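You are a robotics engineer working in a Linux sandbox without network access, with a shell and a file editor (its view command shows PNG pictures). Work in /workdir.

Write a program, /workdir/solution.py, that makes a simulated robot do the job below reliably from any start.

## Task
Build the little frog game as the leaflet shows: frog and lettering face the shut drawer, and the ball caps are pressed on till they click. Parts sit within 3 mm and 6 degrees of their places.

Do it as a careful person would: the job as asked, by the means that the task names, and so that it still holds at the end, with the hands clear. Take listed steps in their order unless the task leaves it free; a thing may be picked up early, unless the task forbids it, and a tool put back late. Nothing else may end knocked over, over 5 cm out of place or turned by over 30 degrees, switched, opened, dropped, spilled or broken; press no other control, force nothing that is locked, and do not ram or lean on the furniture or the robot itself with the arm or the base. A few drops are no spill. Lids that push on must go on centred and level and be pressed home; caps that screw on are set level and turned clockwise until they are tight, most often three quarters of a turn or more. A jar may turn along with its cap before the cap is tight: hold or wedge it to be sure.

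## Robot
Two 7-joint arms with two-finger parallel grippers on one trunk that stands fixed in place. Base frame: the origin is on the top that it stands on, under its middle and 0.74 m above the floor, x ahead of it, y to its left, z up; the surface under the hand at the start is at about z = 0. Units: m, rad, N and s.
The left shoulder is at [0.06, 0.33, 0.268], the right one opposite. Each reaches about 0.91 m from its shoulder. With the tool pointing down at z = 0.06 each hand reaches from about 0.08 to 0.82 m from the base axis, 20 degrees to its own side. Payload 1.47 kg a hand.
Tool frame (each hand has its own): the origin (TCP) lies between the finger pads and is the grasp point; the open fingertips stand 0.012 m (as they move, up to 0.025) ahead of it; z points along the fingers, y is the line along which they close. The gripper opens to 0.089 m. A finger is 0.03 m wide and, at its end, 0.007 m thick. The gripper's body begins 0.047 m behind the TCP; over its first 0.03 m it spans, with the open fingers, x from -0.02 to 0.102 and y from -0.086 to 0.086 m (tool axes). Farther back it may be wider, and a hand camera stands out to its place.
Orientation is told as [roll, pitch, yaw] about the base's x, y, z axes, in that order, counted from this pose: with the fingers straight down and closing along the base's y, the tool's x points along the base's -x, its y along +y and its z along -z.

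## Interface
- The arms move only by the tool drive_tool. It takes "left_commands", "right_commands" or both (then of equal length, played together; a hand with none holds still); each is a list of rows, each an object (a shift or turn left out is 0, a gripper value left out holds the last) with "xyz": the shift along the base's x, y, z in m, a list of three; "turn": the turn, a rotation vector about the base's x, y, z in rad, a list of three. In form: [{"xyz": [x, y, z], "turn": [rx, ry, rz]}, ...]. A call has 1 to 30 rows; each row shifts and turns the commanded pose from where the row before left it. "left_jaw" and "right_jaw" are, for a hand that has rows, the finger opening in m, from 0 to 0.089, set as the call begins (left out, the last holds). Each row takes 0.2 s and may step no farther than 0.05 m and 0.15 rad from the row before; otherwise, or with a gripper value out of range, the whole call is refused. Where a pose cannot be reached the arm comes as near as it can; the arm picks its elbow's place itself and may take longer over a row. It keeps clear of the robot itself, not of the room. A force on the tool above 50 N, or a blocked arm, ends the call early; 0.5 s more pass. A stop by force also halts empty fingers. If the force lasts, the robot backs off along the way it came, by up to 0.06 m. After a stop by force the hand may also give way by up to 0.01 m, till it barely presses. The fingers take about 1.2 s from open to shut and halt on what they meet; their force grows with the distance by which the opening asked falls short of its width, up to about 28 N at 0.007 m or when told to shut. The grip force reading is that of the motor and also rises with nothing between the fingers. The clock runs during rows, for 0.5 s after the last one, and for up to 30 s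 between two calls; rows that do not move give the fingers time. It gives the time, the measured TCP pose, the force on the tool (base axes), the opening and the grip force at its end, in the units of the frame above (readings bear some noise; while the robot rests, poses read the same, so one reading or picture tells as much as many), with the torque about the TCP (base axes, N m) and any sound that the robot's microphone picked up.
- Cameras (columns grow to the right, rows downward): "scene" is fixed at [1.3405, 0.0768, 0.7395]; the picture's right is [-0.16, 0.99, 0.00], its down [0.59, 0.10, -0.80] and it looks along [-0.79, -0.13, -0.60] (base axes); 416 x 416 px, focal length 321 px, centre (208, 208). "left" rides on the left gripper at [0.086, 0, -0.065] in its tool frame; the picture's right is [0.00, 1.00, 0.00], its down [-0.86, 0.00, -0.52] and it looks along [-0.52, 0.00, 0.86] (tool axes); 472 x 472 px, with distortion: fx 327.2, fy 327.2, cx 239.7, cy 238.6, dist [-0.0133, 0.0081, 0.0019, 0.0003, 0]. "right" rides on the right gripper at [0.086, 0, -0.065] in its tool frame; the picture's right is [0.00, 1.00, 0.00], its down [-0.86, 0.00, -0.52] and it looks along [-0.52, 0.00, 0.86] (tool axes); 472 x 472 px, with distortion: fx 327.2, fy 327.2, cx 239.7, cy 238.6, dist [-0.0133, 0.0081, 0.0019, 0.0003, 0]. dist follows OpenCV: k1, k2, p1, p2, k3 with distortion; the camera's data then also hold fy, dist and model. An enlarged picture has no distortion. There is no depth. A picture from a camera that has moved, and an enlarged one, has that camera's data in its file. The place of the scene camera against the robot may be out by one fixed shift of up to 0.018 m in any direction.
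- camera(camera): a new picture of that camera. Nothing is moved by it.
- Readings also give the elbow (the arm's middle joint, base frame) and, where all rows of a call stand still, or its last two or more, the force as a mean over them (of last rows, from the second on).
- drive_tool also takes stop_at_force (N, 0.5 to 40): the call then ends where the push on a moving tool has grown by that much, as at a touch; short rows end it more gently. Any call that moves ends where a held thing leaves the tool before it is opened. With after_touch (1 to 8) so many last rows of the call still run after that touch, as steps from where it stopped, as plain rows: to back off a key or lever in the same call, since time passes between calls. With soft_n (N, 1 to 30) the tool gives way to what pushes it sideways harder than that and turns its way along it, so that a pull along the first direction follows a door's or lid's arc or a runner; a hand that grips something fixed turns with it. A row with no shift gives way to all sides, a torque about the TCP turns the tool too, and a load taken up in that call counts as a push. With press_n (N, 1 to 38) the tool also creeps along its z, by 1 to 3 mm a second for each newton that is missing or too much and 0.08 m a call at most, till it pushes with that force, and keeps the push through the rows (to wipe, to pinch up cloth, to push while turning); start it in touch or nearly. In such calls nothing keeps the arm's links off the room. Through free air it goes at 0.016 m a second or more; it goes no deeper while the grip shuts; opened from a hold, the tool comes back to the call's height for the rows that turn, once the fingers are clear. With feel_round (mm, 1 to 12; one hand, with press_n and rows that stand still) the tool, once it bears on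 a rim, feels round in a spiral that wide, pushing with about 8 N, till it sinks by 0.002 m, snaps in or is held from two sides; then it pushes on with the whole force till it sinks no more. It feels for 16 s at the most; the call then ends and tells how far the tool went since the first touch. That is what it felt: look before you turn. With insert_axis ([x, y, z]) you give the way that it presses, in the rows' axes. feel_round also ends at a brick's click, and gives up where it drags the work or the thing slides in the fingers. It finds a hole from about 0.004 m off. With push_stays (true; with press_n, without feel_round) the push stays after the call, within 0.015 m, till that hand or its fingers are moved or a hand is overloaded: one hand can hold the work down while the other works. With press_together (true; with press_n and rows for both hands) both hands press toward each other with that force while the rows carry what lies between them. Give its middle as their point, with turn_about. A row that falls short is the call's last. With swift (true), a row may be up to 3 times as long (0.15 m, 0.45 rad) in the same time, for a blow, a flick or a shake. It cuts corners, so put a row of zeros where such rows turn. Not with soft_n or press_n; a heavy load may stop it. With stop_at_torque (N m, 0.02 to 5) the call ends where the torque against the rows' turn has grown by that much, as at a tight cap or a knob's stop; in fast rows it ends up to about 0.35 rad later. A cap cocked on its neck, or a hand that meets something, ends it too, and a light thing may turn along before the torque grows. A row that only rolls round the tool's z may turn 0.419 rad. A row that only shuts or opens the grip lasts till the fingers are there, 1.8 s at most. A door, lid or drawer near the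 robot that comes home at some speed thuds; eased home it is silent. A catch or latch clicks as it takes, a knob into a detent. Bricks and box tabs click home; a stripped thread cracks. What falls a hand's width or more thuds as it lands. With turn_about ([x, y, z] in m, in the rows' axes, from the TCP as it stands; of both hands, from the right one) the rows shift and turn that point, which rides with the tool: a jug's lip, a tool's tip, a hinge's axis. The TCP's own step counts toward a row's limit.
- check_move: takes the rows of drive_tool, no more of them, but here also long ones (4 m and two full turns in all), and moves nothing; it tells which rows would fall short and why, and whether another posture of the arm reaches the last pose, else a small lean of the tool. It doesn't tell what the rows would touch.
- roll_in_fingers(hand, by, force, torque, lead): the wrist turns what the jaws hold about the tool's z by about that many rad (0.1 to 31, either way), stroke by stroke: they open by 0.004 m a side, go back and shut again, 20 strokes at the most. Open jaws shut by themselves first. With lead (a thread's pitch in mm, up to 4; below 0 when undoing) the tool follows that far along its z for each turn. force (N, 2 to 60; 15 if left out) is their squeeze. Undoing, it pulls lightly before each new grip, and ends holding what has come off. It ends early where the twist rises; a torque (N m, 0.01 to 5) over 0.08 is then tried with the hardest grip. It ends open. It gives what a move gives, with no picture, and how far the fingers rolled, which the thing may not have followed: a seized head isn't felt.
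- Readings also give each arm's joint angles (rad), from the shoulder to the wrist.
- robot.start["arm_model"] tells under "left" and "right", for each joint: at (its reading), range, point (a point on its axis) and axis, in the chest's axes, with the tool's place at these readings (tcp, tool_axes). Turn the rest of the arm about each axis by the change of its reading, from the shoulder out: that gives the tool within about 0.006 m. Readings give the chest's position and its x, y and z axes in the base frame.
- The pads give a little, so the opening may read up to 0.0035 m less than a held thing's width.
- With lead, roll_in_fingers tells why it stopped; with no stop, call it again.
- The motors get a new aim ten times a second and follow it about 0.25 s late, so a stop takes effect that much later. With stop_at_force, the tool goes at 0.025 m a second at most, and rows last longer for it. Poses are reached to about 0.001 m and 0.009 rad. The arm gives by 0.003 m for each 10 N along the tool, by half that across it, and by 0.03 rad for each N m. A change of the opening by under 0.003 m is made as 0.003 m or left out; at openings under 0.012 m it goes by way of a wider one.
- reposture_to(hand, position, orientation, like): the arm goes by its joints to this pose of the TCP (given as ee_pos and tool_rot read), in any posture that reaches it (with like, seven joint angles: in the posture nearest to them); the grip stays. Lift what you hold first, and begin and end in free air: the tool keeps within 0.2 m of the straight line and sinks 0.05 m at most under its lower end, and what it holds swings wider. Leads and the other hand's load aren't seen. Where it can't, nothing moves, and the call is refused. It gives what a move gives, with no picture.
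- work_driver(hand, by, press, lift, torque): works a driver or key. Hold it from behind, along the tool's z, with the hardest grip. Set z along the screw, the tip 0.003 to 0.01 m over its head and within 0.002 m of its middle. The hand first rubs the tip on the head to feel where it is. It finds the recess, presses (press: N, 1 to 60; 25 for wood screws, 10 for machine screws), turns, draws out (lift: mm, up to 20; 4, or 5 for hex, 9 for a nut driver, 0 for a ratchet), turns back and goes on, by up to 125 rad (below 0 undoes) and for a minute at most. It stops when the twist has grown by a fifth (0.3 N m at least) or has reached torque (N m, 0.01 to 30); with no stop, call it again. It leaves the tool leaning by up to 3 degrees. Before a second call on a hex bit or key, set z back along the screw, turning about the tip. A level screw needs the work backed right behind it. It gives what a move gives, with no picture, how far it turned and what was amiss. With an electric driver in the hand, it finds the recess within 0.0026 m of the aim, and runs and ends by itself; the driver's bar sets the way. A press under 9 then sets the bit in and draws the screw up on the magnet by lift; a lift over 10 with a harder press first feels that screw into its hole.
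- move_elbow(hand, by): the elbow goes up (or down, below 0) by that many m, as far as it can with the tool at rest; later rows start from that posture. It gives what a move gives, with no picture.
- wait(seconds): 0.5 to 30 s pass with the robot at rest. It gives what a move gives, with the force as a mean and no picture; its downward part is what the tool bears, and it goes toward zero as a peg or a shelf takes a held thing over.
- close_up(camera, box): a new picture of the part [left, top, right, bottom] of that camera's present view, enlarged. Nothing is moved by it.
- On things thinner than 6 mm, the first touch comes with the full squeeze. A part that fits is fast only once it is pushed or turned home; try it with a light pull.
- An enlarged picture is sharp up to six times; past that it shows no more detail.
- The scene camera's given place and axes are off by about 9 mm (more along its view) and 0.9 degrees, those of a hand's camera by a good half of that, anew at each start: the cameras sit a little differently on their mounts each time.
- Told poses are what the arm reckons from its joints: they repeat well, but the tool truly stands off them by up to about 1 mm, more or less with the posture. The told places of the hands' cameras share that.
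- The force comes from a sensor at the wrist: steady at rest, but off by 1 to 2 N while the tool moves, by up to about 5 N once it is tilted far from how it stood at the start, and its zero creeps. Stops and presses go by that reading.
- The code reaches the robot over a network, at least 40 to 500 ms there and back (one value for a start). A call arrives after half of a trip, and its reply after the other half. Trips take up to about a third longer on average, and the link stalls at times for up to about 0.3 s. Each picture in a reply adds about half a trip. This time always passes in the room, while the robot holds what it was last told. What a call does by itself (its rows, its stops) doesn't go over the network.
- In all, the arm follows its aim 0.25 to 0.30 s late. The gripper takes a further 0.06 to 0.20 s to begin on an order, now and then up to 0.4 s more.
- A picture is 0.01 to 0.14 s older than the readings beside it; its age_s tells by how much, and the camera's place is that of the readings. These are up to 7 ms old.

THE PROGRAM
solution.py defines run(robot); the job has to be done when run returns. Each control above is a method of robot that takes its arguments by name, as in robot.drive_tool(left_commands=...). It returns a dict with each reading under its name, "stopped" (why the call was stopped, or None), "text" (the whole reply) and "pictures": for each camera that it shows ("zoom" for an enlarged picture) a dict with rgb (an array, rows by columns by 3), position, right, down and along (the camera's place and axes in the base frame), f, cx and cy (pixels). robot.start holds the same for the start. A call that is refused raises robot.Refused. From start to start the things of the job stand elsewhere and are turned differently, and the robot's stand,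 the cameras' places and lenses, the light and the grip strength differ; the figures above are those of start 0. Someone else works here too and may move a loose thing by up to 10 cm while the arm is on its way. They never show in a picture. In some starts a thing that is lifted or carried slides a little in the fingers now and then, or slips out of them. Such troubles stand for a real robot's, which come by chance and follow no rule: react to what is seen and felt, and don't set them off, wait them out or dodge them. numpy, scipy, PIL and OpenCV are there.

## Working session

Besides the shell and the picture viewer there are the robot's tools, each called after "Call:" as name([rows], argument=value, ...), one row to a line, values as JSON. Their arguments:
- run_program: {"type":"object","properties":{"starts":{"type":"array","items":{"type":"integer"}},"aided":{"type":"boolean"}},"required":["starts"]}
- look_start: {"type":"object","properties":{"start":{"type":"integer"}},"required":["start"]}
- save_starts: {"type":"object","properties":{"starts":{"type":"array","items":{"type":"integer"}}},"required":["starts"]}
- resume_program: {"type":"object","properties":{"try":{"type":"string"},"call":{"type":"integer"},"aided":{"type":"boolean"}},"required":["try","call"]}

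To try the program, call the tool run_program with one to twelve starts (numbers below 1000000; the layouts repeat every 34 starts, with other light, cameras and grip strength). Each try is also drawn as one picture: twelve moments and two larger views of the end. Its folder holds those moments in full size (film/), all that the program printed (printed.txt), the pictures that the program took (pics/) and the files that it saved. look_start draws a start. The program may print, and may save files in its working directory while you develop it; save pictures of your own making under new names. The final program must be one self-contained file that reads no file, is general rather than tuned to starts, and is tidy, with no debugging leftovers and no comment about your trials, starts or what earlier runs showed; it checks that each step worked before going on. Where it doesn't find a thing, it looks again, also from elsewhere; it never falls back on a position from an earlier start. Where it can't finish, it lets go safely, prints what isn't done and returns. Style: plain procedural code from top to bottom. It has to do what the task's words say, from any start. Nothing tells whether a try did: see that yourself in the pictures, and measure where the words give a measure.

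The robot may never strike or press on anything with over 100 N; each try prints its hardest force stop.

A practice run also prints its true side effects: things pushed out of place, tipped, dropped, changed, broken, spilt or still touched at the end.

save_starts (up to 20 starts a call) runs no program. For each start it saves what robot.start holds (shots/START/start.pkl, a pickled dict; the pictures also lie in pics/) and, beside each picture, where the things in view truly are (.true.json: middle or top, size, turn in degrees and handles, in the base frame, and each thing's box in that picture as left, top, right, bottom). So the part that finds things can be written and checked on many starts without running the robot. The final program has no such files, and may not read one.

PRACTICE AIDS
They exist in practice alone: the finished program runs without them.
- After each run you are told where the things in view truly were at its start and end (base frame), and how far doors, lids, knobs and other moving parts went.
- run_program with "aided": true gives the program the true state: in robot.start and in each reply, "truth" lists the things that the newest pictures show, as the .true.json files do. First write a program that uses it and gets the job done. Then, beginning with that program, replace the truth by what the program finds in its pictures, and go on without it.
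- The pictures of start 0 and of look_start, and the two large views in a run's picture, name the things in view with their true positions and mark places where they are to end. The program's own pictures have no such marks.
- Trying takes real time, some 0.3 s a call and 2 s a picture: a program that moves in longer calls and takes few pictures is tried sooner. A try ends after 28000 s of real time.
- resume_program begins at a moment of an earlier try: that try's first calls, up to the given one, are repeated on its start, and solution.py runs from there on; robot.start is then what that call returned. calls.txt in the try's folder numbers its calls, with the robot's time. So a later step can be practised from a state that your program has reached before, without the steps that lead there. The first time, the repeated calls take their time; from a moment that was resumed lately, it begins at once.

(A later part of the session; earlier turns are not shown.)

```bash
cd /workdir; ls; cat src/75_lane.py
```

```text
backup
dev
pics
runs
shots
solution.py
src
start0


# ---------------------------------------------------------------- making room for the drawer

def patch(xs, ys):
    """Points all over a level rectangle."""
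    spans = [np.linspace(*ends, int(np.ptp(ends) / 22) + 2) for ends in (xs, ys)]
    return np.array(list(itertools.product(*spans, [0])))


FOOTPRINT = patch((-120, 120), (-110, 110))
LANE = np.vstack([patch((-108, 108), (-326, -110)), patch((-11, 11), (-350, -326))])  # what the drawer sweeps on its way in


def gaps_to(names, area, offsets, yaws):
    """The gap between the named things and an area of the case, for each turn and each shift of the case."""
    cell, middle = 4.0, WORLD['case']['pose'][:2, 3]
    free = np.ones((320, 320), bool)
    for name in names:
        for piece in WORLD[name]['pieces']:
            ring = cv2.convexHull(np.round((carry(WORLD[name]['pose'], piece['corners'])[:, :2] - middle) / cell + 160).astype(np.int32))
            cv2.fillConvexPoly(free.view(np.uint8), ring, 0)
    distance = ndimage.distance_transform_edt(free).T * cell if not free.all() else np.full(free.shape, 999.0)
    cells = [np.round((offsets[..., None, :] + carry(flat(0, 0, yaw), area)[:, :2]) / cell + 160).astype(int) for yaw in yaws]
    return np.array([distance[each[..., 0], each[..., 1]].min(-1) for each in cells])


def cheapest_walks(weights):
    """Walks over a grid of turns and shifts from its middle: the cost of each cell, and the cell before it."""
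    numbers = np.arange(weights.size).reshape(weights.shape)
    starts, ends, costs = [], [], []
    for step in set(itertools.product((-1, 0, 1), repeat=3)) - {(0, 0, 0)}:
        here, there = (tuple(slice(max(0, -s * k), size - max(0, s * k)) for k, size in zip(step, weights.shape)) for s in (1, -1))
        starts.append(numbers[here].ravel())
        ends.append(numbers[there].ravel())
        costs.append(weights[there].ravel() * norm(np.multiply(step, (1.3, 1, 1))))
    graph = sparse.csr_matrix((np.concatenate(costs), (np.concatenate(starts), np.concatenate(ends))))
    return sparse.csgraph.dijkstra(graph, indices=weights.size // 2, return_predecessors=True)


def loose_parts():
    return [name for name in PARTS[1:] if not WORLD[name].get('base') and not WORLD[name].get('lost')]


def lying_in(area, margin):
    """The loose parts that lie within the margin of any of these points."""
    tree = spatial.cKDTree(area[:, :2])
    return [name for name in loose_parts() if tree.query(corners_of(WORLD[name])[:, :2])[0].min() < margin]


def plan_lane():
    """Finds a pose of the case, its present one if that will do, at which the drawer can go in.

    Gives the case's poses on the way there, and the small parts that have to make room.
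    """
    case, small = WORLD['case']['pose'], loose_parts()
    fixed = [name for name in WORLD if name not in PARTS + ['case']]
    offsets, yaws = level_grid((0, 0, 0), 180, 10)[..., :2], yaw_of(case) + np.arange(-36, 37) * 5 * DEG
    poses = lambda numbers: [flat(*case[:2, 3] + offsets[i, j], yaws[k]) for k, i, j in zip(*np.unravel_index(numbers, swept.shape))]
    swept, lane = gaps_to(fixed + ['drawer'], FOOTPRINT, offsets, yaws), gaps_to(fixed, LANE, offsets, yaws)
    start = swept.size // 2
    weights = 1 + 3 * np.maximum(0, 3 - swept / 10) ** 2 + 1000 * (swept < min(16, swept.flat[start]))
    weights += 3 * (gaps_to(small, FOOTPRINT, offsets, yaws) < 20)
    costs, before = cheapest_walks(weights)
    costs = costs.reshape(swept.shape) + sum(15 * (gaps_to([name], LANE, offsets, yaws) < 12) for name in small)
    costs += np.maximum(0, 35 - lane) + np.maximum(0, 40 - swept) / 2
    for point, least, most in (((0, -255, 0), 280, 680), ((-110, 100, 0), 240, 690), ((110, 100, 0), 240, 690)):
        places = case[:2, 3] + offsets + np.array([carry(flat(0, 0, yaw), point)[:2] for yaw in yaws])[:, None, None]
        radius = norm(places - ARM['shoulder'][:2], axis=-1)
        costs += np.maximum(0, np.maximum(least + 30 - radius, radius - most + 30)) ** 2 / 40
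    staying = costs.flat[start] - 60 if lane.flat[start] >= 8 else np.inf
    costs[lane < 20] = np.inf
    costs.flat[start] = staying
    choices, refused = pickable('drawer', WORLD['drawer']['pose'], obstacles('drawer')), []
    for goal in np.argsort(costs, axis=None)[:20000]:
        cell = np.array(np.unravel_index(goal, costs.shape))
        if costs.flat[goal] > 1000 or len(refused) > 40:
            break
        if any(abs(cell - other).max() < 3 for other in refused):
            continue
        numbers = [goal]
        while numbers[0] != start:
            numbers.insert(0, before[numbers[0]])
        path = poses(numbers)
        in_way = lying_in(swept_area(path), 16 if goal == start else 26)
        move_base('case', path[-1])
        grasp = best_pair(choices, ways_in('drawer'), obstacles('drawer', *in_way))
        move_base('case', case)
        if grasp and (goal == start or grasp['cost'] < 4):
            return path, in_way
        refused.append(cell)
    raise Failed('there is no room to slide the drawer in')


def swept_area(path):
    """Points all over where the case goes on its path, and the drawer after it."""
    return np.vstack([carry(pose, FOOTPRINT) for pose in path[1:]] + [carry(path[-1], LANE)])


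def strokes_along(path, post):
    """Poses of the case along a path, shuffled to and fro in line with the post by which it is held.

    A grip on a post can't twist the heavy case while it stands, but it can while it slides.
    """
    opposite, along, poses = -post * [1, 1, 0], unit(post * [1, 1, 0]), []
    for first, second in zip(path, path[1:]):
        turn = turn_between(first, second)[2]
        count = int(max(abs(turn) / (1.25 * DEG), norm(np.cross(carry(inv(first) @ second, opposite) - opposite, along)) / 2.5) + 0.99)
        for share in np.linspace(0, 1, max(count, 1) + 1)[1:]:
            pose = flat(*first[:2, 3] + share * (second - first)[:2, 3], yaw_of(first) + share * turn)
            poses.append(pose @ shift(*along * (6 if len(poses) % 2 else -6)))
    return poses + [path[-1]]


def walking_grasp(path):
    """The square grasp on a tall post that follows the most of the path, with that part of the path."""
    points, best = obstacles('case'), None
    for grasp in pickable('case', WORLD['case']['pose'], points):
        if grasp['hold'][2, 2] < -0.99 and min(abs(carry(grasp['hold'], pinch[0])[0]) for pinch in PINCHES['case']) < 1:
            tools = [pose @ inv(grasp['hold']) for pose in path]
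            joints, room, chains = postures(tools)
            good = (room > 0.08) & (abs(np.diff(joints[:, 6], prepend=joints[0, 6])) < 1)
            good &= [gap_at(points, tool, chain, hand_boxes(grasp['jaw']), 20) > 15 for tool, chain in zip(tools, chains)]
            count = np.argmin(np.r_[good, False])
            if count > 1 and (not best or (count, room[:count].min()) > best['worth']):
                best = dict(grasp, worth=(count, room[:count].min()), path=path[:count])
    return best
```

```bash
cd /workdir; cat src/70_grasps.py; cat dev/off.py; cat /tmp/r.py
```

```text
# ---------------------------------------------------------------- choosing grasps

# Where the fingers may pinch: the point, the closing axis, the width there, how far the tips go past the point, and a cost.
PINCHES = {
    'case': [((s * 109, 99, 148), axis, 22, (14,), 0) for s in SIDES for axis in (X_AXIS, Y_AXIS)],
    'drawer': ([((s * 34, y, 22), X_AXIS, 5, (11,), abs(y - 84) / 70) for s in SIDES for y in (30, 58, 85, 115, 145)]
               + [((s * 95.5, 80, 22), X_AXIS, 5, (14,), 1.5) for s in SIDES] + [((0, 192.5, 22), Y_AXIS, 5, (14,), 2)]),
    'knob': [((0, -27, 19), X_AXIS, 22, (8,), 0)],
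    'frog': ([((0, y, 6), X_AXIS, 46, (4, 2, 0), abs(y) / 30) for y in (0, -17, 17)]
             + [((0, 10, 21), X_AXIS, 45, (12, 8, 4), 0.8), ((0, -3, 22), Y_AXIS, 63, (12, 6), 1.5)]
             + [((x, 0, 5), Y_AXIS, 58, (8, 4, 1), 1 + abs(x) / 30) for x in (0, -12, 12)]),
    'bridge': [((0, 0, 41), Y_AXIS, 12, (10, 6), 0), ((0, 0, 10), X_AXIS, 58, (4, 2, 0), 0.5), ((0, 0, 16), X_AXIS, 58, (3, 1, -1), 0.7)],
    'post': ([((0, 0, z), axis, width, (10, 6, 3, 0), cost + (26 - z) / 15) for z in (26, 10) for axis, width, cost in ((X_AXIS, 12, 0), (Y_AXIS, 18, 0.2))]
             + [((0, 0, 15), Z_AXIS, 50, (4,), 2)]),
    'wheel': [((0, 0, 0), axis, 28.7, (13, 9, 5, 0), 0) for axis in (Y_AXIS, Z_AXIS)] + [((0, 0, 0), X_AXIS, 62, (8, 5), 0.5)],
    'back': [((0, 0, 108), Y_AXIS, 6, (16, 10), 0)],
    'side': [((20, 0, 56), Y_AXIS, 6, (16, 10), 0)],
    'cap': [((0, 0, 18), axis, 25, (11, 8, 5), 0) for axis in (X_AXIS, Y_AXIS)] + [((0, 0, 17.5), Z_AXIS, 35, (10, 7), 0.5)]}
STAND_OFF = 70.0  # how far from a part the hand stops for its last look


def grasps(pinches):
    """All the ways to lay the fingers on a part, in the part's frame.

    A grasp has the tool's pose as the fingers shut and the span between them then, and the hold and width once the part is lifted.
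    """
    found = []
    for point, axis, width, bites, cost in pinches:
        across = unit(np.cross(axis, np.eye(3)[np.argmin(abs(axis))]))
        start = frame(np.c_[across, axis, np.cross(across, axis)], point)
        for flip, pitch, (rank, bite), aside in itertools.product((0, PI), range(0, 360, 15), enumerate(bites), (0, -6, 6, -11, 11)):
            tool = start @ spin(pitch * DEG * Y_AXIS) @ spin(flip * Z_AXIS) @ shift(aside, 0, bite - finger_tip(width))
            found.append(dict(cost=cost + 0.15 * rank + (aside / 18) ** 2, tool=tool, span=width, hold=inv(tool), width=width))
    return found


@functools.lru_cache
def edge_grasps(kind):
    """Grasps of a board's faces all round its edge.

    Where the board lies too low for the hand, that comes at a slant, with one finger under the edge.
    """
    corners = PIECES[kind][0]['corners'][::2] * [1, 0, 1]
    ring = corners[spatial.ConvexHull(corners[:, ::2]).vertices]
    ring = np.vstack([ring, ring[0]])
    marks = np.r_[0, np.cumsum(norm(np.diff(ring, axis=0), axis=1))]
    rim = lambda mark: np.array([np.interp(mark % marks[-1], marks, column) for column in ring.T])
    dense, found = skin(PIECES[kind][:1], 1.5), []
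    for mark in np.arange(0, marks[-1], 22):
        along = unit(rim(mark + 10) - rim(mark - 10))
        edge = frame(np.c_[along, Y_AXIS, np.cross(along, Y_AXIS)], rim(mark))
        near = dense[norm(dense - rim(mark), axis=1) < 70]
        for slant, pitch, flip, bite in itertools.product((0, -18, 18, -32, 32, -44, 44), (0, -25, 25, -50, 50), (0, PI), (24, 16, 11)):
            pads = spin(pitch * DEG * Y_AXIS) @ spin(flip * Z_AXIS) @ shift(z=bite)
            tips = edge @ spin(slant * DEG * X_AXIS) @ pads
            x, y, z = carry(inv(tips), near).T
            between = y[(abs(x) < 16) & (z < 0)]
            if np.ptp(between) < 30 and abs(slant * pitch) < 1200:
                tool = tips @ shift(0, (between.min() + between.max()) / 2, -finger_tip(np.ptp(between)))
                found.append(dict(cost=(slant / 40) ** 2 + (pitch / 70) ** 2 + 16 / bite, tool=tool, span=np.ptp(between),
                                  hold=inv(edge @ pads @ shift(z=-finger_tip(6))), width=6, swings=slant != 0))
    return found


def rough_grasps(body):
    """Grasps across a part as it lies, or across a cap's ball, from every side. They do for moving it, but it may turn in them."""
    middle, pinches = extent(body)[0], []
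    for yaw in range(0, 180, 15):
        across = inv(flat(*middle[:2], yaw * DEG, middle[2])) @ body['pose']
        spans = corners_of(dict(body, pose=across))[:, 0]
        point = carry(inv(across), ((spans.min() + spans.max()) / 2, 0, 0))
        pinches += [(point, across[0, :3], np.ptp(spans), (9, 5, 2), np.ptp(spans) / 40)] * int(np.ptp(spans) < 75)
        pinches += [((0, 0, 24), across[0, :3], 25, (8, 5, 2), 0.6)] * (body['kind'] == 'cap')
    return [dict(grasp, rough=True) for grasp in grasps(pinches)]


def touches(body):
    """Ways to bring the shut finger tips, flat or with an edge, just over the top of a part; they are planned like grasps."""
    points = carry(body['pose'], SKINS[body['kind']])
    top, found = np.r_[points[points[:, 2] > points[:, 2].max() - 2.5, :2].mean(0), points[:, 2].max() + 4], []
    for yaw, pitch, roll, aside in itertools.product(range(0, 360, 15), (0, -20, 20, -35, 35), (0, -20, 20), (0, -11, 11)):
        turn = flat(0, 0, yaw * DEG) @ DOWN @ spin(pitch * DEG * Y_AXIS) @ spin(roll * DEG * X_AXIS)
        lowest_edge = -np.sign(turn[2, :2].round(3)) * (14, 6)
        if not (pitch and aside):
            tool = inv(body['pose']) @ shift(*top) @ turn @ shift(aside - lowest_edge[0], -lowest_edge[1], -finger_tip(0))
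            found.append(dict(cost=abs(aside) / 30 + (abs(pitch) + abs(roll)) / 40, tool=tool, span=0, hold=inv(tool), width=0))
    return found


def arm_paths(paths):
    """For each list of tool poses: the poses, the joints' places, and the least room to the arm's limits."""
    paths = np.array(paths)
    joints, room, chains = (each.reshape(*paths.shape[:2], *each.shape[1:]) for each in postures(paths.reshape(-1, 4, 4)))
    return zip(paths, chains, np.where(np.ptp(joints[..., 6], axis=1) < 1.5, room.min(1), -1))


def free_room(points, path, chains, boxes, least, enough):
    """The gap that hand and arm keep from the points along a path, counted up to what is enough."""
    gap = enough
    for pose, chain in zip(path, chains):
        if gap > least:
            gap = gap_at(points, pose, chain, boxes, gap + 1e-3)
    return gap


def around(points, pose):
    """The points that a hand at this pose, or the arm, could come near."""
    return points[(norm(points[:, :2] - pose[:2, 3], axis=1) < 300) | (points[:, 2] > 100)]


def pickable(name, pose, points, options=None, most=None):
    """Up to that many grasps with which the hand can come to a part that lies so and lift it, the cheapest first.

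    A grasp that was used again and again costs more, so that another one gets its turn.
    """
    kind, points = WORLD[name]['kind'], around(points, pose)
    options = [grasp for grasp in (grasps(PINCHES[kind]) if options is None else options)
               if pose[2, :3] @ grasp['tool'][:3, 2] < -np.cos((88 if kind in BOARDS else 62) * DEG)
               and lowest(pose @ grasp['tool'], *hand_boxes(grasp['span'])) > 1.2]
    options.sort(key=lambda grasp: grasp['cost'] + pose[2, :3] @ grasp['tool'][:3, 2])
    paths = [[pose @ grasp['tool'] @ shift(z=-back) for back in (0, STAND_OFF / 2, STAND_OFF)] + [shift(z=25) @ pose @ grasp['tool']]
             for grasp in options]
    used = [tool for part, tool in ARM['used'] if part == name]
    found = []
    for grasp, (path, chains, room) in zip(options, arm_paths(paths) if paths else []):
        tool, span = grasp['tool'], grasp['span']
        if len(found) == most:
            break
        if room > 0 and all(box_gap(SKINS[kind], tool @ shift(z=-back), *hand_boxes(span + play), 2) > 1.5 for back, play in ((0, 4), (20, 8))):
            for play in (14, 8):
                gap = free_room(points, path, chains, hand_boxes(span, play), 2, 10)
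                if gap > 2 and ('swings' not in grasp or lowest(path[0], *hand_boxes(span, play)) > 2):
                    cost = np.arccos(min(1, -path[0][2, 2])) ** 2 + (10 - gap) / 16 + (14 - play) / 20 + max(0, 0.2 - room) * 2
                    cost += 0.5 * max(0, sum(norm(turn_between(tool, old)) < 0.4 and norm(tool[:3, 3] - old[:3, 3]) < 20 for old in used) - 2)
                    found.append(dict(grasp, cost=grasp['cost'] + cost, jaw=span + play))
                    break
    return sorted(found, key=lambda grasp: grasp['cost'])


def best_pair(choices, ways, points):
    """The cheapest grasp and way for which hand and arm have room. A way is (cost, the part's poses in turn).

    The hand likes to point down, and to have its camera on the upper side.
    """
    if not choices or not ways:
        return None
    rises = np.einsum('gij,wj->giw', [grasp['hold'][:3, :3] for grasp in choices], [poses[-1][2, :3] for _, poses in ways])
    costs = np.add.outer([grasp['cost'] for grasp in choices], [cost for cost, _ in ways])
    costs += np.arccos(np.clip(-rises[:, 2], -1, 1)) ** 2 + 0.7 * np.maximum(0, -rises[:, 0])
    order = [(i, j) for i, j in zip(*np.unravel_index(np.argsort(costs, axis=None), costs.shape)) if rises[i, 2, j] < 0.05]
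    best = None
    for first in range(0, min(len(order), 3000), 60):
        batch = [(costs[i, j], choices[i], ways[j][1]) for i, j in order[first:first + 60]]
        paths = [[pose @ inv(grasp['hold']) for pose in poses[::-1]] for _, grasp, poses in batch]
        paths = [path + [path[0] @ shift(z=-25), path[0] @ shift(z=-55)] for path in paths]
        for (cost, grasp, poses), (path, chains, room) in zip(batch, arm_paths(paths)):
            if best and cost > best['cost'] - 0.1:
                return best
            if room > grasp.get('reserve', 0) and lowest(path[0], *hand_boxes(grasp['width'])) > 1.2:
                gap = free_room(points, path, chains, hand_boxes(grasp['width'], 6), 1.3, 8)
                cost += (8 - gap) / 10 + max(0, 0.2 - room) * 2
                if gap > 1.3 and (not best or cost < best['cost']):
                    best = dict(grasp, cost=cost, way=poses)
    return best


ROLLS = {'back': (90, -90, 180), 'side': (90, 202.7)}  # a board can also stand in its rack on these other edges, till it is taken anew


def on_edge(kind, roll):
    """The pose of a board that is turned in its plane by that many degrees and stands on the origin."""
    turn = spin(roll * DEG * Y_AXIS)
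    corners = corners_of(body_of(kind, turn))
    foot = corners[corners[:, 2] < corners[:, 2].min() + 18, 0]
    return shift(-(foot.min() + foot.max()) / 2, 0, -corners[:, 2].min()) @ turn


def seats(name, base='case'):
    """The poses, in the frame of the case or of its rack, in which a part counts as put in."""
    kind, side = WORLD[name]['kind'], 1 if name.endswith('2') else -1
    if base != 'case':
        stands = [np.eye(4)] + [on_edge(kind, roll) for roll in ROLLS.get(kind, ())]
        return [WORLD[name]['slot'] @ spin(yaw * Z_AXIS) @ stand for stand in stands for yaw in (0, PI)]
    return {'drawer': [shift(0, -110, FLOOR)],
            'frog': [shift(0, 2, DECK)],
            'bridge': [flat(side * 68, 2, yaw, DECK) for yaw in (0, PI)],
            'post': [flat(side * 26, -64, yaw, DECK) for yaw in (0, PI)],
            'wheel': [flat(0, -64, yaw, DECK + 29.4) @ spin(roll * DEG * X_AXIS) for yaw in (0, PI) for roll in range(0, 360, 10)],
            'back': [shift(0, 99, DECK)],
            'side': [flat(side * 109, 0, PI / 2, DECK)],
            'cap': [flat(side * 110, 100, yaw * DEG, TALL_TOP) for yaw in range(0, 360, 15)]}[kind]


# How far over its seat a part first meets the case, and how far over it the hand may let go.
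ENTRY = {'frog': 9, 'bridge': 10, 'post': 10, 'wheel': 13, 'back': TALL_TOP - DECK, 'side': TALL_TOP - DECK, 'cap': 9}
LET_GO = {'drawer': (1.1,), 'frog': (0, 2, 4), 'bridge': (0, 2.5, 5), 'post': (0, 4), 'cap': (1,)}
HOVER = 12.0


def ways_in(name, base='case'):
    """The ways of a part into the case, or back into its rack. The drawer is carried in for a part of its length."""
    kind, pose = WORLD[name]['kind'], WORLD[base]['pose']
    if kind == 'drawer':
        return [((out / 110) ** 3, [pose @ seats(name)[0] @ shift(0, -y, LET_GO[kind][0]) for y in np.linspace(195 + HOVER, out, 4)])
                for out in range(52, 145, 15)]
    entry = ENTRY[kind] if base == 'case' else 18
    facing_out = lambda seat: (1 - seat[:2, 0] @ unit(seat[:2, 3])) / 4 if kind == 'cap' else 0
    on_end = lambda seat: 1.5 * (1 - seat[2, 2]) if kind in BOARDS else 0
    return [(facing_out(seat) + on_end(seat) + rank / 2, [pose @ shift(z=height) @ seat for height in np.linspace(entry + HOVER, drop, 3)])
            for seat in seats(name, base) for rank, drop in enumerate(LET_GO.get(kind, (0,)))]


def way_down(pose):
    return [(0, [shift(z=height) @ pose for height in (30, 15, 0)])]


def ways_out(name):
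    """Short level ways along which a part can slide on what it lies on; the more room at the end, the cheaper."""
    body, ground, ways = WORLD[name], ground_for(name), []
    own, middle = carry(body['pose'], SKINS[body['kind']]), extent(body)[0]
    points = above(obstacles(name), own[:, 2].min() + 5)
    tree = spatial.cKDTree(points)
    for yaw, length in itertools.product(np.arange(0, 360, 15) * DEG, (15, 25, 40)):
        moves = np.outer(np.linspace(0, length, 5), (np.cos(yaw), np.sin(yaw), 0))
        gaps = [tree.query(own + move)[0].min() for move in moves]
        heights, colours = footing(middle + moves, ground)
        if min(gaps) > min(gaps[0], 4) - 1 and heights.max() < heights[0] + 3:
            room = (norm((points - middle - moves[-1])[:, :2], axis=1) - (points[:, 2] - middle[2]) / 8).min()
            cost = 2 * ('hole' in colours[1:]) + (np.ptp(heights) > 3) + norm((middle + moves[-1])[:2] - WORKPLACE) / 150 - min(room, 70) / 10
            ways.append((cost, [shift(*move) @ body['pose'] for move in moves[::2]]))
    return ways


def grasp_for(name, ways, pose=None, options=None):
    """The best grasp of a part, where it lies or at the given pose, for one of the ways."""
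    points = obstacles(name)
    return best_pair(pickable(name, WORLD[name]['pose'] if pose is None else pose, points, options), ways, points)


def free_spots(name, kept_free):
    """Places between the known things, and so on the table, where a part has room; the handiest first."""
    points = obstacles(name)
    grid = level_grid((*WORKPLACE, 0), 520, 20).reshape(-1, 3)[:, :2]
    grid = grid[(spatial.Delaunay(points[points[:, 2] < 10][::5, :2]).find_simplex(grid) >= 0) & (grid[:, 0] > 170)]
    gaps = spatial.cKDTree(points[:, :2]).query(grid)[0] - extent(WORLD[name])[1]
    spare = spatial.cKDTree(kept_free[:, :2]).query(grid)[0] - extent(WORLD[name])[1]
    costs = ((norm(grid - ARM['shoulder'][:2], axis=1) - 470) / 200) ** 2 + np.maximum(0, 1 - gaps / 90) * 2
    chosen = []
    for k in np.argsort(costs):
        if min(gaps[k], spare[k]) > 20 and len(chosen) < 8 and all(norm(grid[k] - spot) > 50 for spot in chosen):
            chosen.append(grid[k])
    return chosen


# What may point up in a part that is laid down. A frog that can't be set down upright is let go leaning,
# so that it settles on its plate, or else laid on its side or face.
LAYS = {'wheel': [Y_AXIS, Z_AXIS, -Y_AXIS, -Z_AXIS], 'post': [X_AXIS, -X_AXIS, Y_AXIS, -Y_AXIS], 'bridge': [Y_AXIS, -Y_AXIS],
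        'cap': [X_AXIS, -X_AXIS, Y_AXIS, -Y_AXIS, Z_AXIS],
        'frog': [(0, 0, 1), (0, -0.25, 1), (0, 0.25, 1), (0, -0.55, 1), (0, 0.55, 1), (0.35, 0, 1), (-0.35, 0, 1),
                 (1, 0, -0.1), (-1, 0, -0.1), (0, 1, 0.15)]}


def place_aside(name, choices, kept_free):
    """A pose on the table to which one of the grasps takes a part, and from which it can then best go in."""
    body, points, found = WORLD[name], obstacles(name), []
    for up, spot, yaw in itertools.product(LAYS.get(body['kind'], [Z_AXIS]), free_spots(name, kept_free), np.arange(0, 360, 45) * DEG):
        pose = flat(*spot, yaw) @ resting(body['kind'], up)
        if len(found) < 24 and best_pair(choices, way_down(pose), points):
            grasp = grasp_for(name, ways_in(name), pose)
            found.append((grasp['cost'] if grasp else np.inf, pose))
            if min(cost for cost, _ in found) < 2.2 + len(found) / 6:
                break
    return min(found, key=lambda each: each[0])[1] if found else None
"""offline helpers: exec src into this namespace"""
import glob,pickle,sys,time,json
for _f in sorted(glob.glob('/workdir/src/[0-9]*.py')): exec(compile(open(_f).read(),_f,'exec'))
np.set_printoptions(precision=2,suppress=True,linewidth=170)
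def kload(run,tag):
    P=pickle.load(open(glob.glob(f'/workdir/runs/{run}*/k_{tag}.pkl')[0],'rb'));h=P['hand'];r=P['reading']
    hh=h if h!='scene' else 'right'
    T=frame(Rotation.from_euler('xyz',r[hh+'_tool_rot']).as_matrix()@np.diag([-1.,1,-1]),1000*np.array(r[hh+'_ee_pos']))
    if h not in GREY: GREY[h]=table_grey(pickle.load(open('/workdir/shots/0/start.pkl','rb'))['pictures'][h]);MOUNT.setdefault(h,np.eye(4))
    return view_of(P,h,hand_body(T,r[hh+'_width']*1000))
def draw(view,bodies,others=[],size=520,txt='',found=True):
    k=size/view['size'];im=cv2.resize((255*(view['rgb'][:,:,::-1]/255)**.75).astype(np.uint8),(size,size),interpolation=cv2.INTER_CUBIC)
    for b in bodies:
        p,n,c=outline(dict(view,screens=[s for s in view['screens'] if 'kind' not in s]),b,[o for o in others+bodies if o is not b])
        for q in (project(view,carry(b['pose'],p))+.5)*k-.5: cv2.circle(im,tuple((q*16).astype(int)),20,(255,0,255),-1,cv2.LINE_AA,4)
        for m in b.get('matches',[]):
            if m['view'] is view and found:
                for q in (m['pixels']+.5)*k-.5: cv2.circle(im,tuple((q*16).astype(int)),12,(255,255,0),-1,cv2.LINE_AA,4)
    cv2.putText(im,txt,(4,14),0,.5,(0,255,255),1);return im
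def sheet(ims,cols,f='/tmp/a.png'):
    h=max(i.shape[0] for i in ims);w=max(i.shape[1] for i in ims)
    ims=[np.pad(i,((0,h-i.shape[0]),(0,w-i.shape[1]),(0,0))) for i in ims]
    while len(ims)%cols: ims.append(np.zeros_like(ims[0]))
    cv2.imwrite(f,np.vstack([np.hstack(ims[i:i+cols]) for i in range(0,len(ims),cols)]))
def six(T): return np.r_[T[:3,3],Rotation.from_matrix(T[:3,:3]).as_rotvec()/DEG]
def ortho(view,T,lim,px=520,grid=5):
    """view re-projected on the x-y plane of T"""
    a0,a1,b0,b1=lim;s=max(a1-a0,b1-b0)/px
    A,B=np.meshgrid(np.arange(a0,a1,s),np.arange(b1,b0,-s))
    im=sample(view['rgb'],project(view,carry(T,np.dstack([A,B,0*A]))))[:,:,::-1]
    im=(255*(im/255.)**.6).astype(np.uint8).copy();o=im.copy()
    for k in np.arange(np.ceil(a0/grid)*grid,a1,grid):
        x=int(round((k-a0)/s));cv2.line(o,(x,0),(x,9999),(255,255,0),1);[cv2.putText(i,'%g'%k,(x+2,12),0,0.38,(255,0,255),1) for i in(im,o)]
    for k in np.arange(np.ceil(b0/grid)*grid,b1,grid):
        y=int(round((b1-k)/s));cv2.line(o,(0,y),(9999,y),(255,255,0),1);[cv2.putText(i,'%g'%k,(2,y-2),0,0.38,(255,0,255),1) for i in(im,o)]
    return cv2.addWeighted(im,0.75,o,0.25,0)
XZ=spin(PI/2*X_AXIS); YZ=spin(PI/2*Z_AXIS)@XZ
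def rundir(run):
    a=str(run).split('.');return glob.glob('/workdir/runs/%03d_start%s'%(int(a[0]),a[1] if len(a)>1 else '*'))[0]
def startof(run): return int(rundir(run).split('start')[1])
class FakeRobot:
    def __init__(s,n): s.start=pickle.load(open(f'/workdir/shots/{n}/start.pkl','rb'))
KIND={'game case':'case','score drawer':'drawer','frog':'frog','ball cap':'cap','mill wheel':'wheel','mill post':'post','bridge':'bridge','back board':'back','side board':'side','leaflet':'leaflet'}
def true_body(t):
    k=KIND[t['name']];c=1000*np.array(t['centre']);T=flat(c[0],c[1],t['yaw']*DEG,c[2])
    if k=='leaflet': return body_of(k,flat(c[0],c[1],t['yaw']*DEG)@shift(0,-96.5,0))
    if k=='cap' and t['tilt']>45: T=T@spin(PI/2*Y_AXIS)
    co=corners_of(body_of(k,np.eye(4)));m=(co.min(0)+co.max(0))/2
    if k=='case': m[2]=88.5
    return body_of(k,T@shift(*-m))
def truth_of(n):
    return [true_body(t) for t in json.load(open(f'/workdir/shots/{n%34}/pics/000_scene.true.json'))['things']]
def vload(run,n,state=False):
    d=pickle.load(open(rundir(run)+f'/v_{n:03d}.pkl','rb'));v=d['view'];v['rgb']=v['rgb'].astype(np.float32)
    GREY.update(d['grey'])
    if state:
        MOUNT.update(d['mount']);WORLD.clear();WORLD.update({k:body_of(*b) if type(b) is tuple else dict(b,pieces=PIECES[b['kind']]) for k,b in d['world'].items()});ARM.update(held=d['held'],hold=d['hold'],tool=d['tool'],width=d['width'])
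    v['masks']=colour_masks(np.log(v['rgb']+4)-GREY[v['camera']]);v['screens']=[hand_body(d['tool'],d['width'])];v['d']=d
    if v['camera']=='scene' and 'joints' in d:
        if 'start' not in ARM: ARM['start']=FakeRobot(0).start
        v['screens'].append(arm_body(forward([d['joints']])[2][0],d['tool']))
    if d['held']: v['screens'].append(body_of(d['held'].split()[0],d['tool']@d['hold']))
    return v
def sload(run,tag):
    s=pickle.load(open(rundir(run)+f'/s_{tag}.pkl','rb'))
    ARM.update(s['arm']);MOUNT.update(s['mount']);GREY.update(s['grey']);WORLD.clear();WORLD.update({k:dict(b,pieces=PIECES[b['kind']]) for k,b in s['world'].items()});return s['more']
def nviews(run): return len(glob.glob(rundir(run)+'/v_*.pkl'))
SYM={'cap':360,'wheel':180,'post':180,'bridge':180}
def errs(tr):
    o=[]
    for k,b in WORLD.items():
        c=[t for t in tr if t['kind']==b['kind']]
        if not c: continue
        t=min(c,key=lambda t:norm(extent(t)[0]-extent(b)[0]));d=norm(extent(t)[0]-extent(b)[0])
        ax=2 if b['kind']=='cap' else 0
        a=(np.arctan2(*b['pose'][1::-1,ax])-np.arctan2(*t['pose'][1::-1,ax]))/DEG;m=SYM.get(b['kind'],360);a=(a+m/2)%m-m/2
        o.append('%s %.0f/%.0f'%(k,d,a)+('(%.2f)'%b['merit'] if 'merit' in b else '')+(' !!!' if d>8 or abs(a)>12 else ''))
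    return '  '.join(o)+' missing %s'%[p for p in PARTS if p not in WORLD]
def world_from_truth(n):
    begin(FakeRobot(n))
    for b in truth_of(n):
        k=b['kind'];name=k if k in('case','leaflet') else new_name(k)
        if k=='cap': b['pose']=b['pose']@spin(PI*Z_AXIS) if b['pose'][2,0]<0 else b['pose']
        if k in('cap','wheel','frog','drawer'): b['pose'][2,3]-=corners_of(b)[:,2].min()
        WORLD[name]=b
    WORLD['board rack']=body_of('board rack',WORLD['back']['pose']@inv(SLOTS['board rack'][0][1]))
    WORLD['peg rack']=body_of('peg rack',WORLD['post 1']['pose']@inv(SLOTS['peg rack'][0][1]))
exec(open('/workdir/dev/off.py').read())
import time
load_state(None,'46.440','back')
trace=lambda *a:None
def ok(name,res):
    ch=[dict(g,reserve=res) for g in grasps(PINCHES[WORLD[name]['kind']])]
    t=time.time();p=best_pair(ch,ways_in(name),obstacles(name));return (round(p['cost'],1) if p else None),round(time.time()-t,1)
c0=WORLD['case']['pose'].copy();out=unit((c0[:3,3]-ARM['shoulder'])*[1,1,0])
for d in (0,-10,-20,-30,-45,-60):
    move_base('case',shift(*out*d)@c0)
    r=lambda p:round(norm(carry(WORLD['case']['pose'],p)[:2]-ARM['shoulder'][:2]))
    g=[grasp_for(n,ways_in(n)) for n in('cap 1','cap 2')]
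    _print(d,'back r',r((0,99,0)),ok('back',0),ok('back',.05),ok('back',.12),'sides',r((-109,20,0)),r((109,20,0)),ok('side 1',.05),ok('side 2',.05),'caps',r((-110,100,0)),r((110,100,0)),[x and round(x['cost'],1) for x in g])
```

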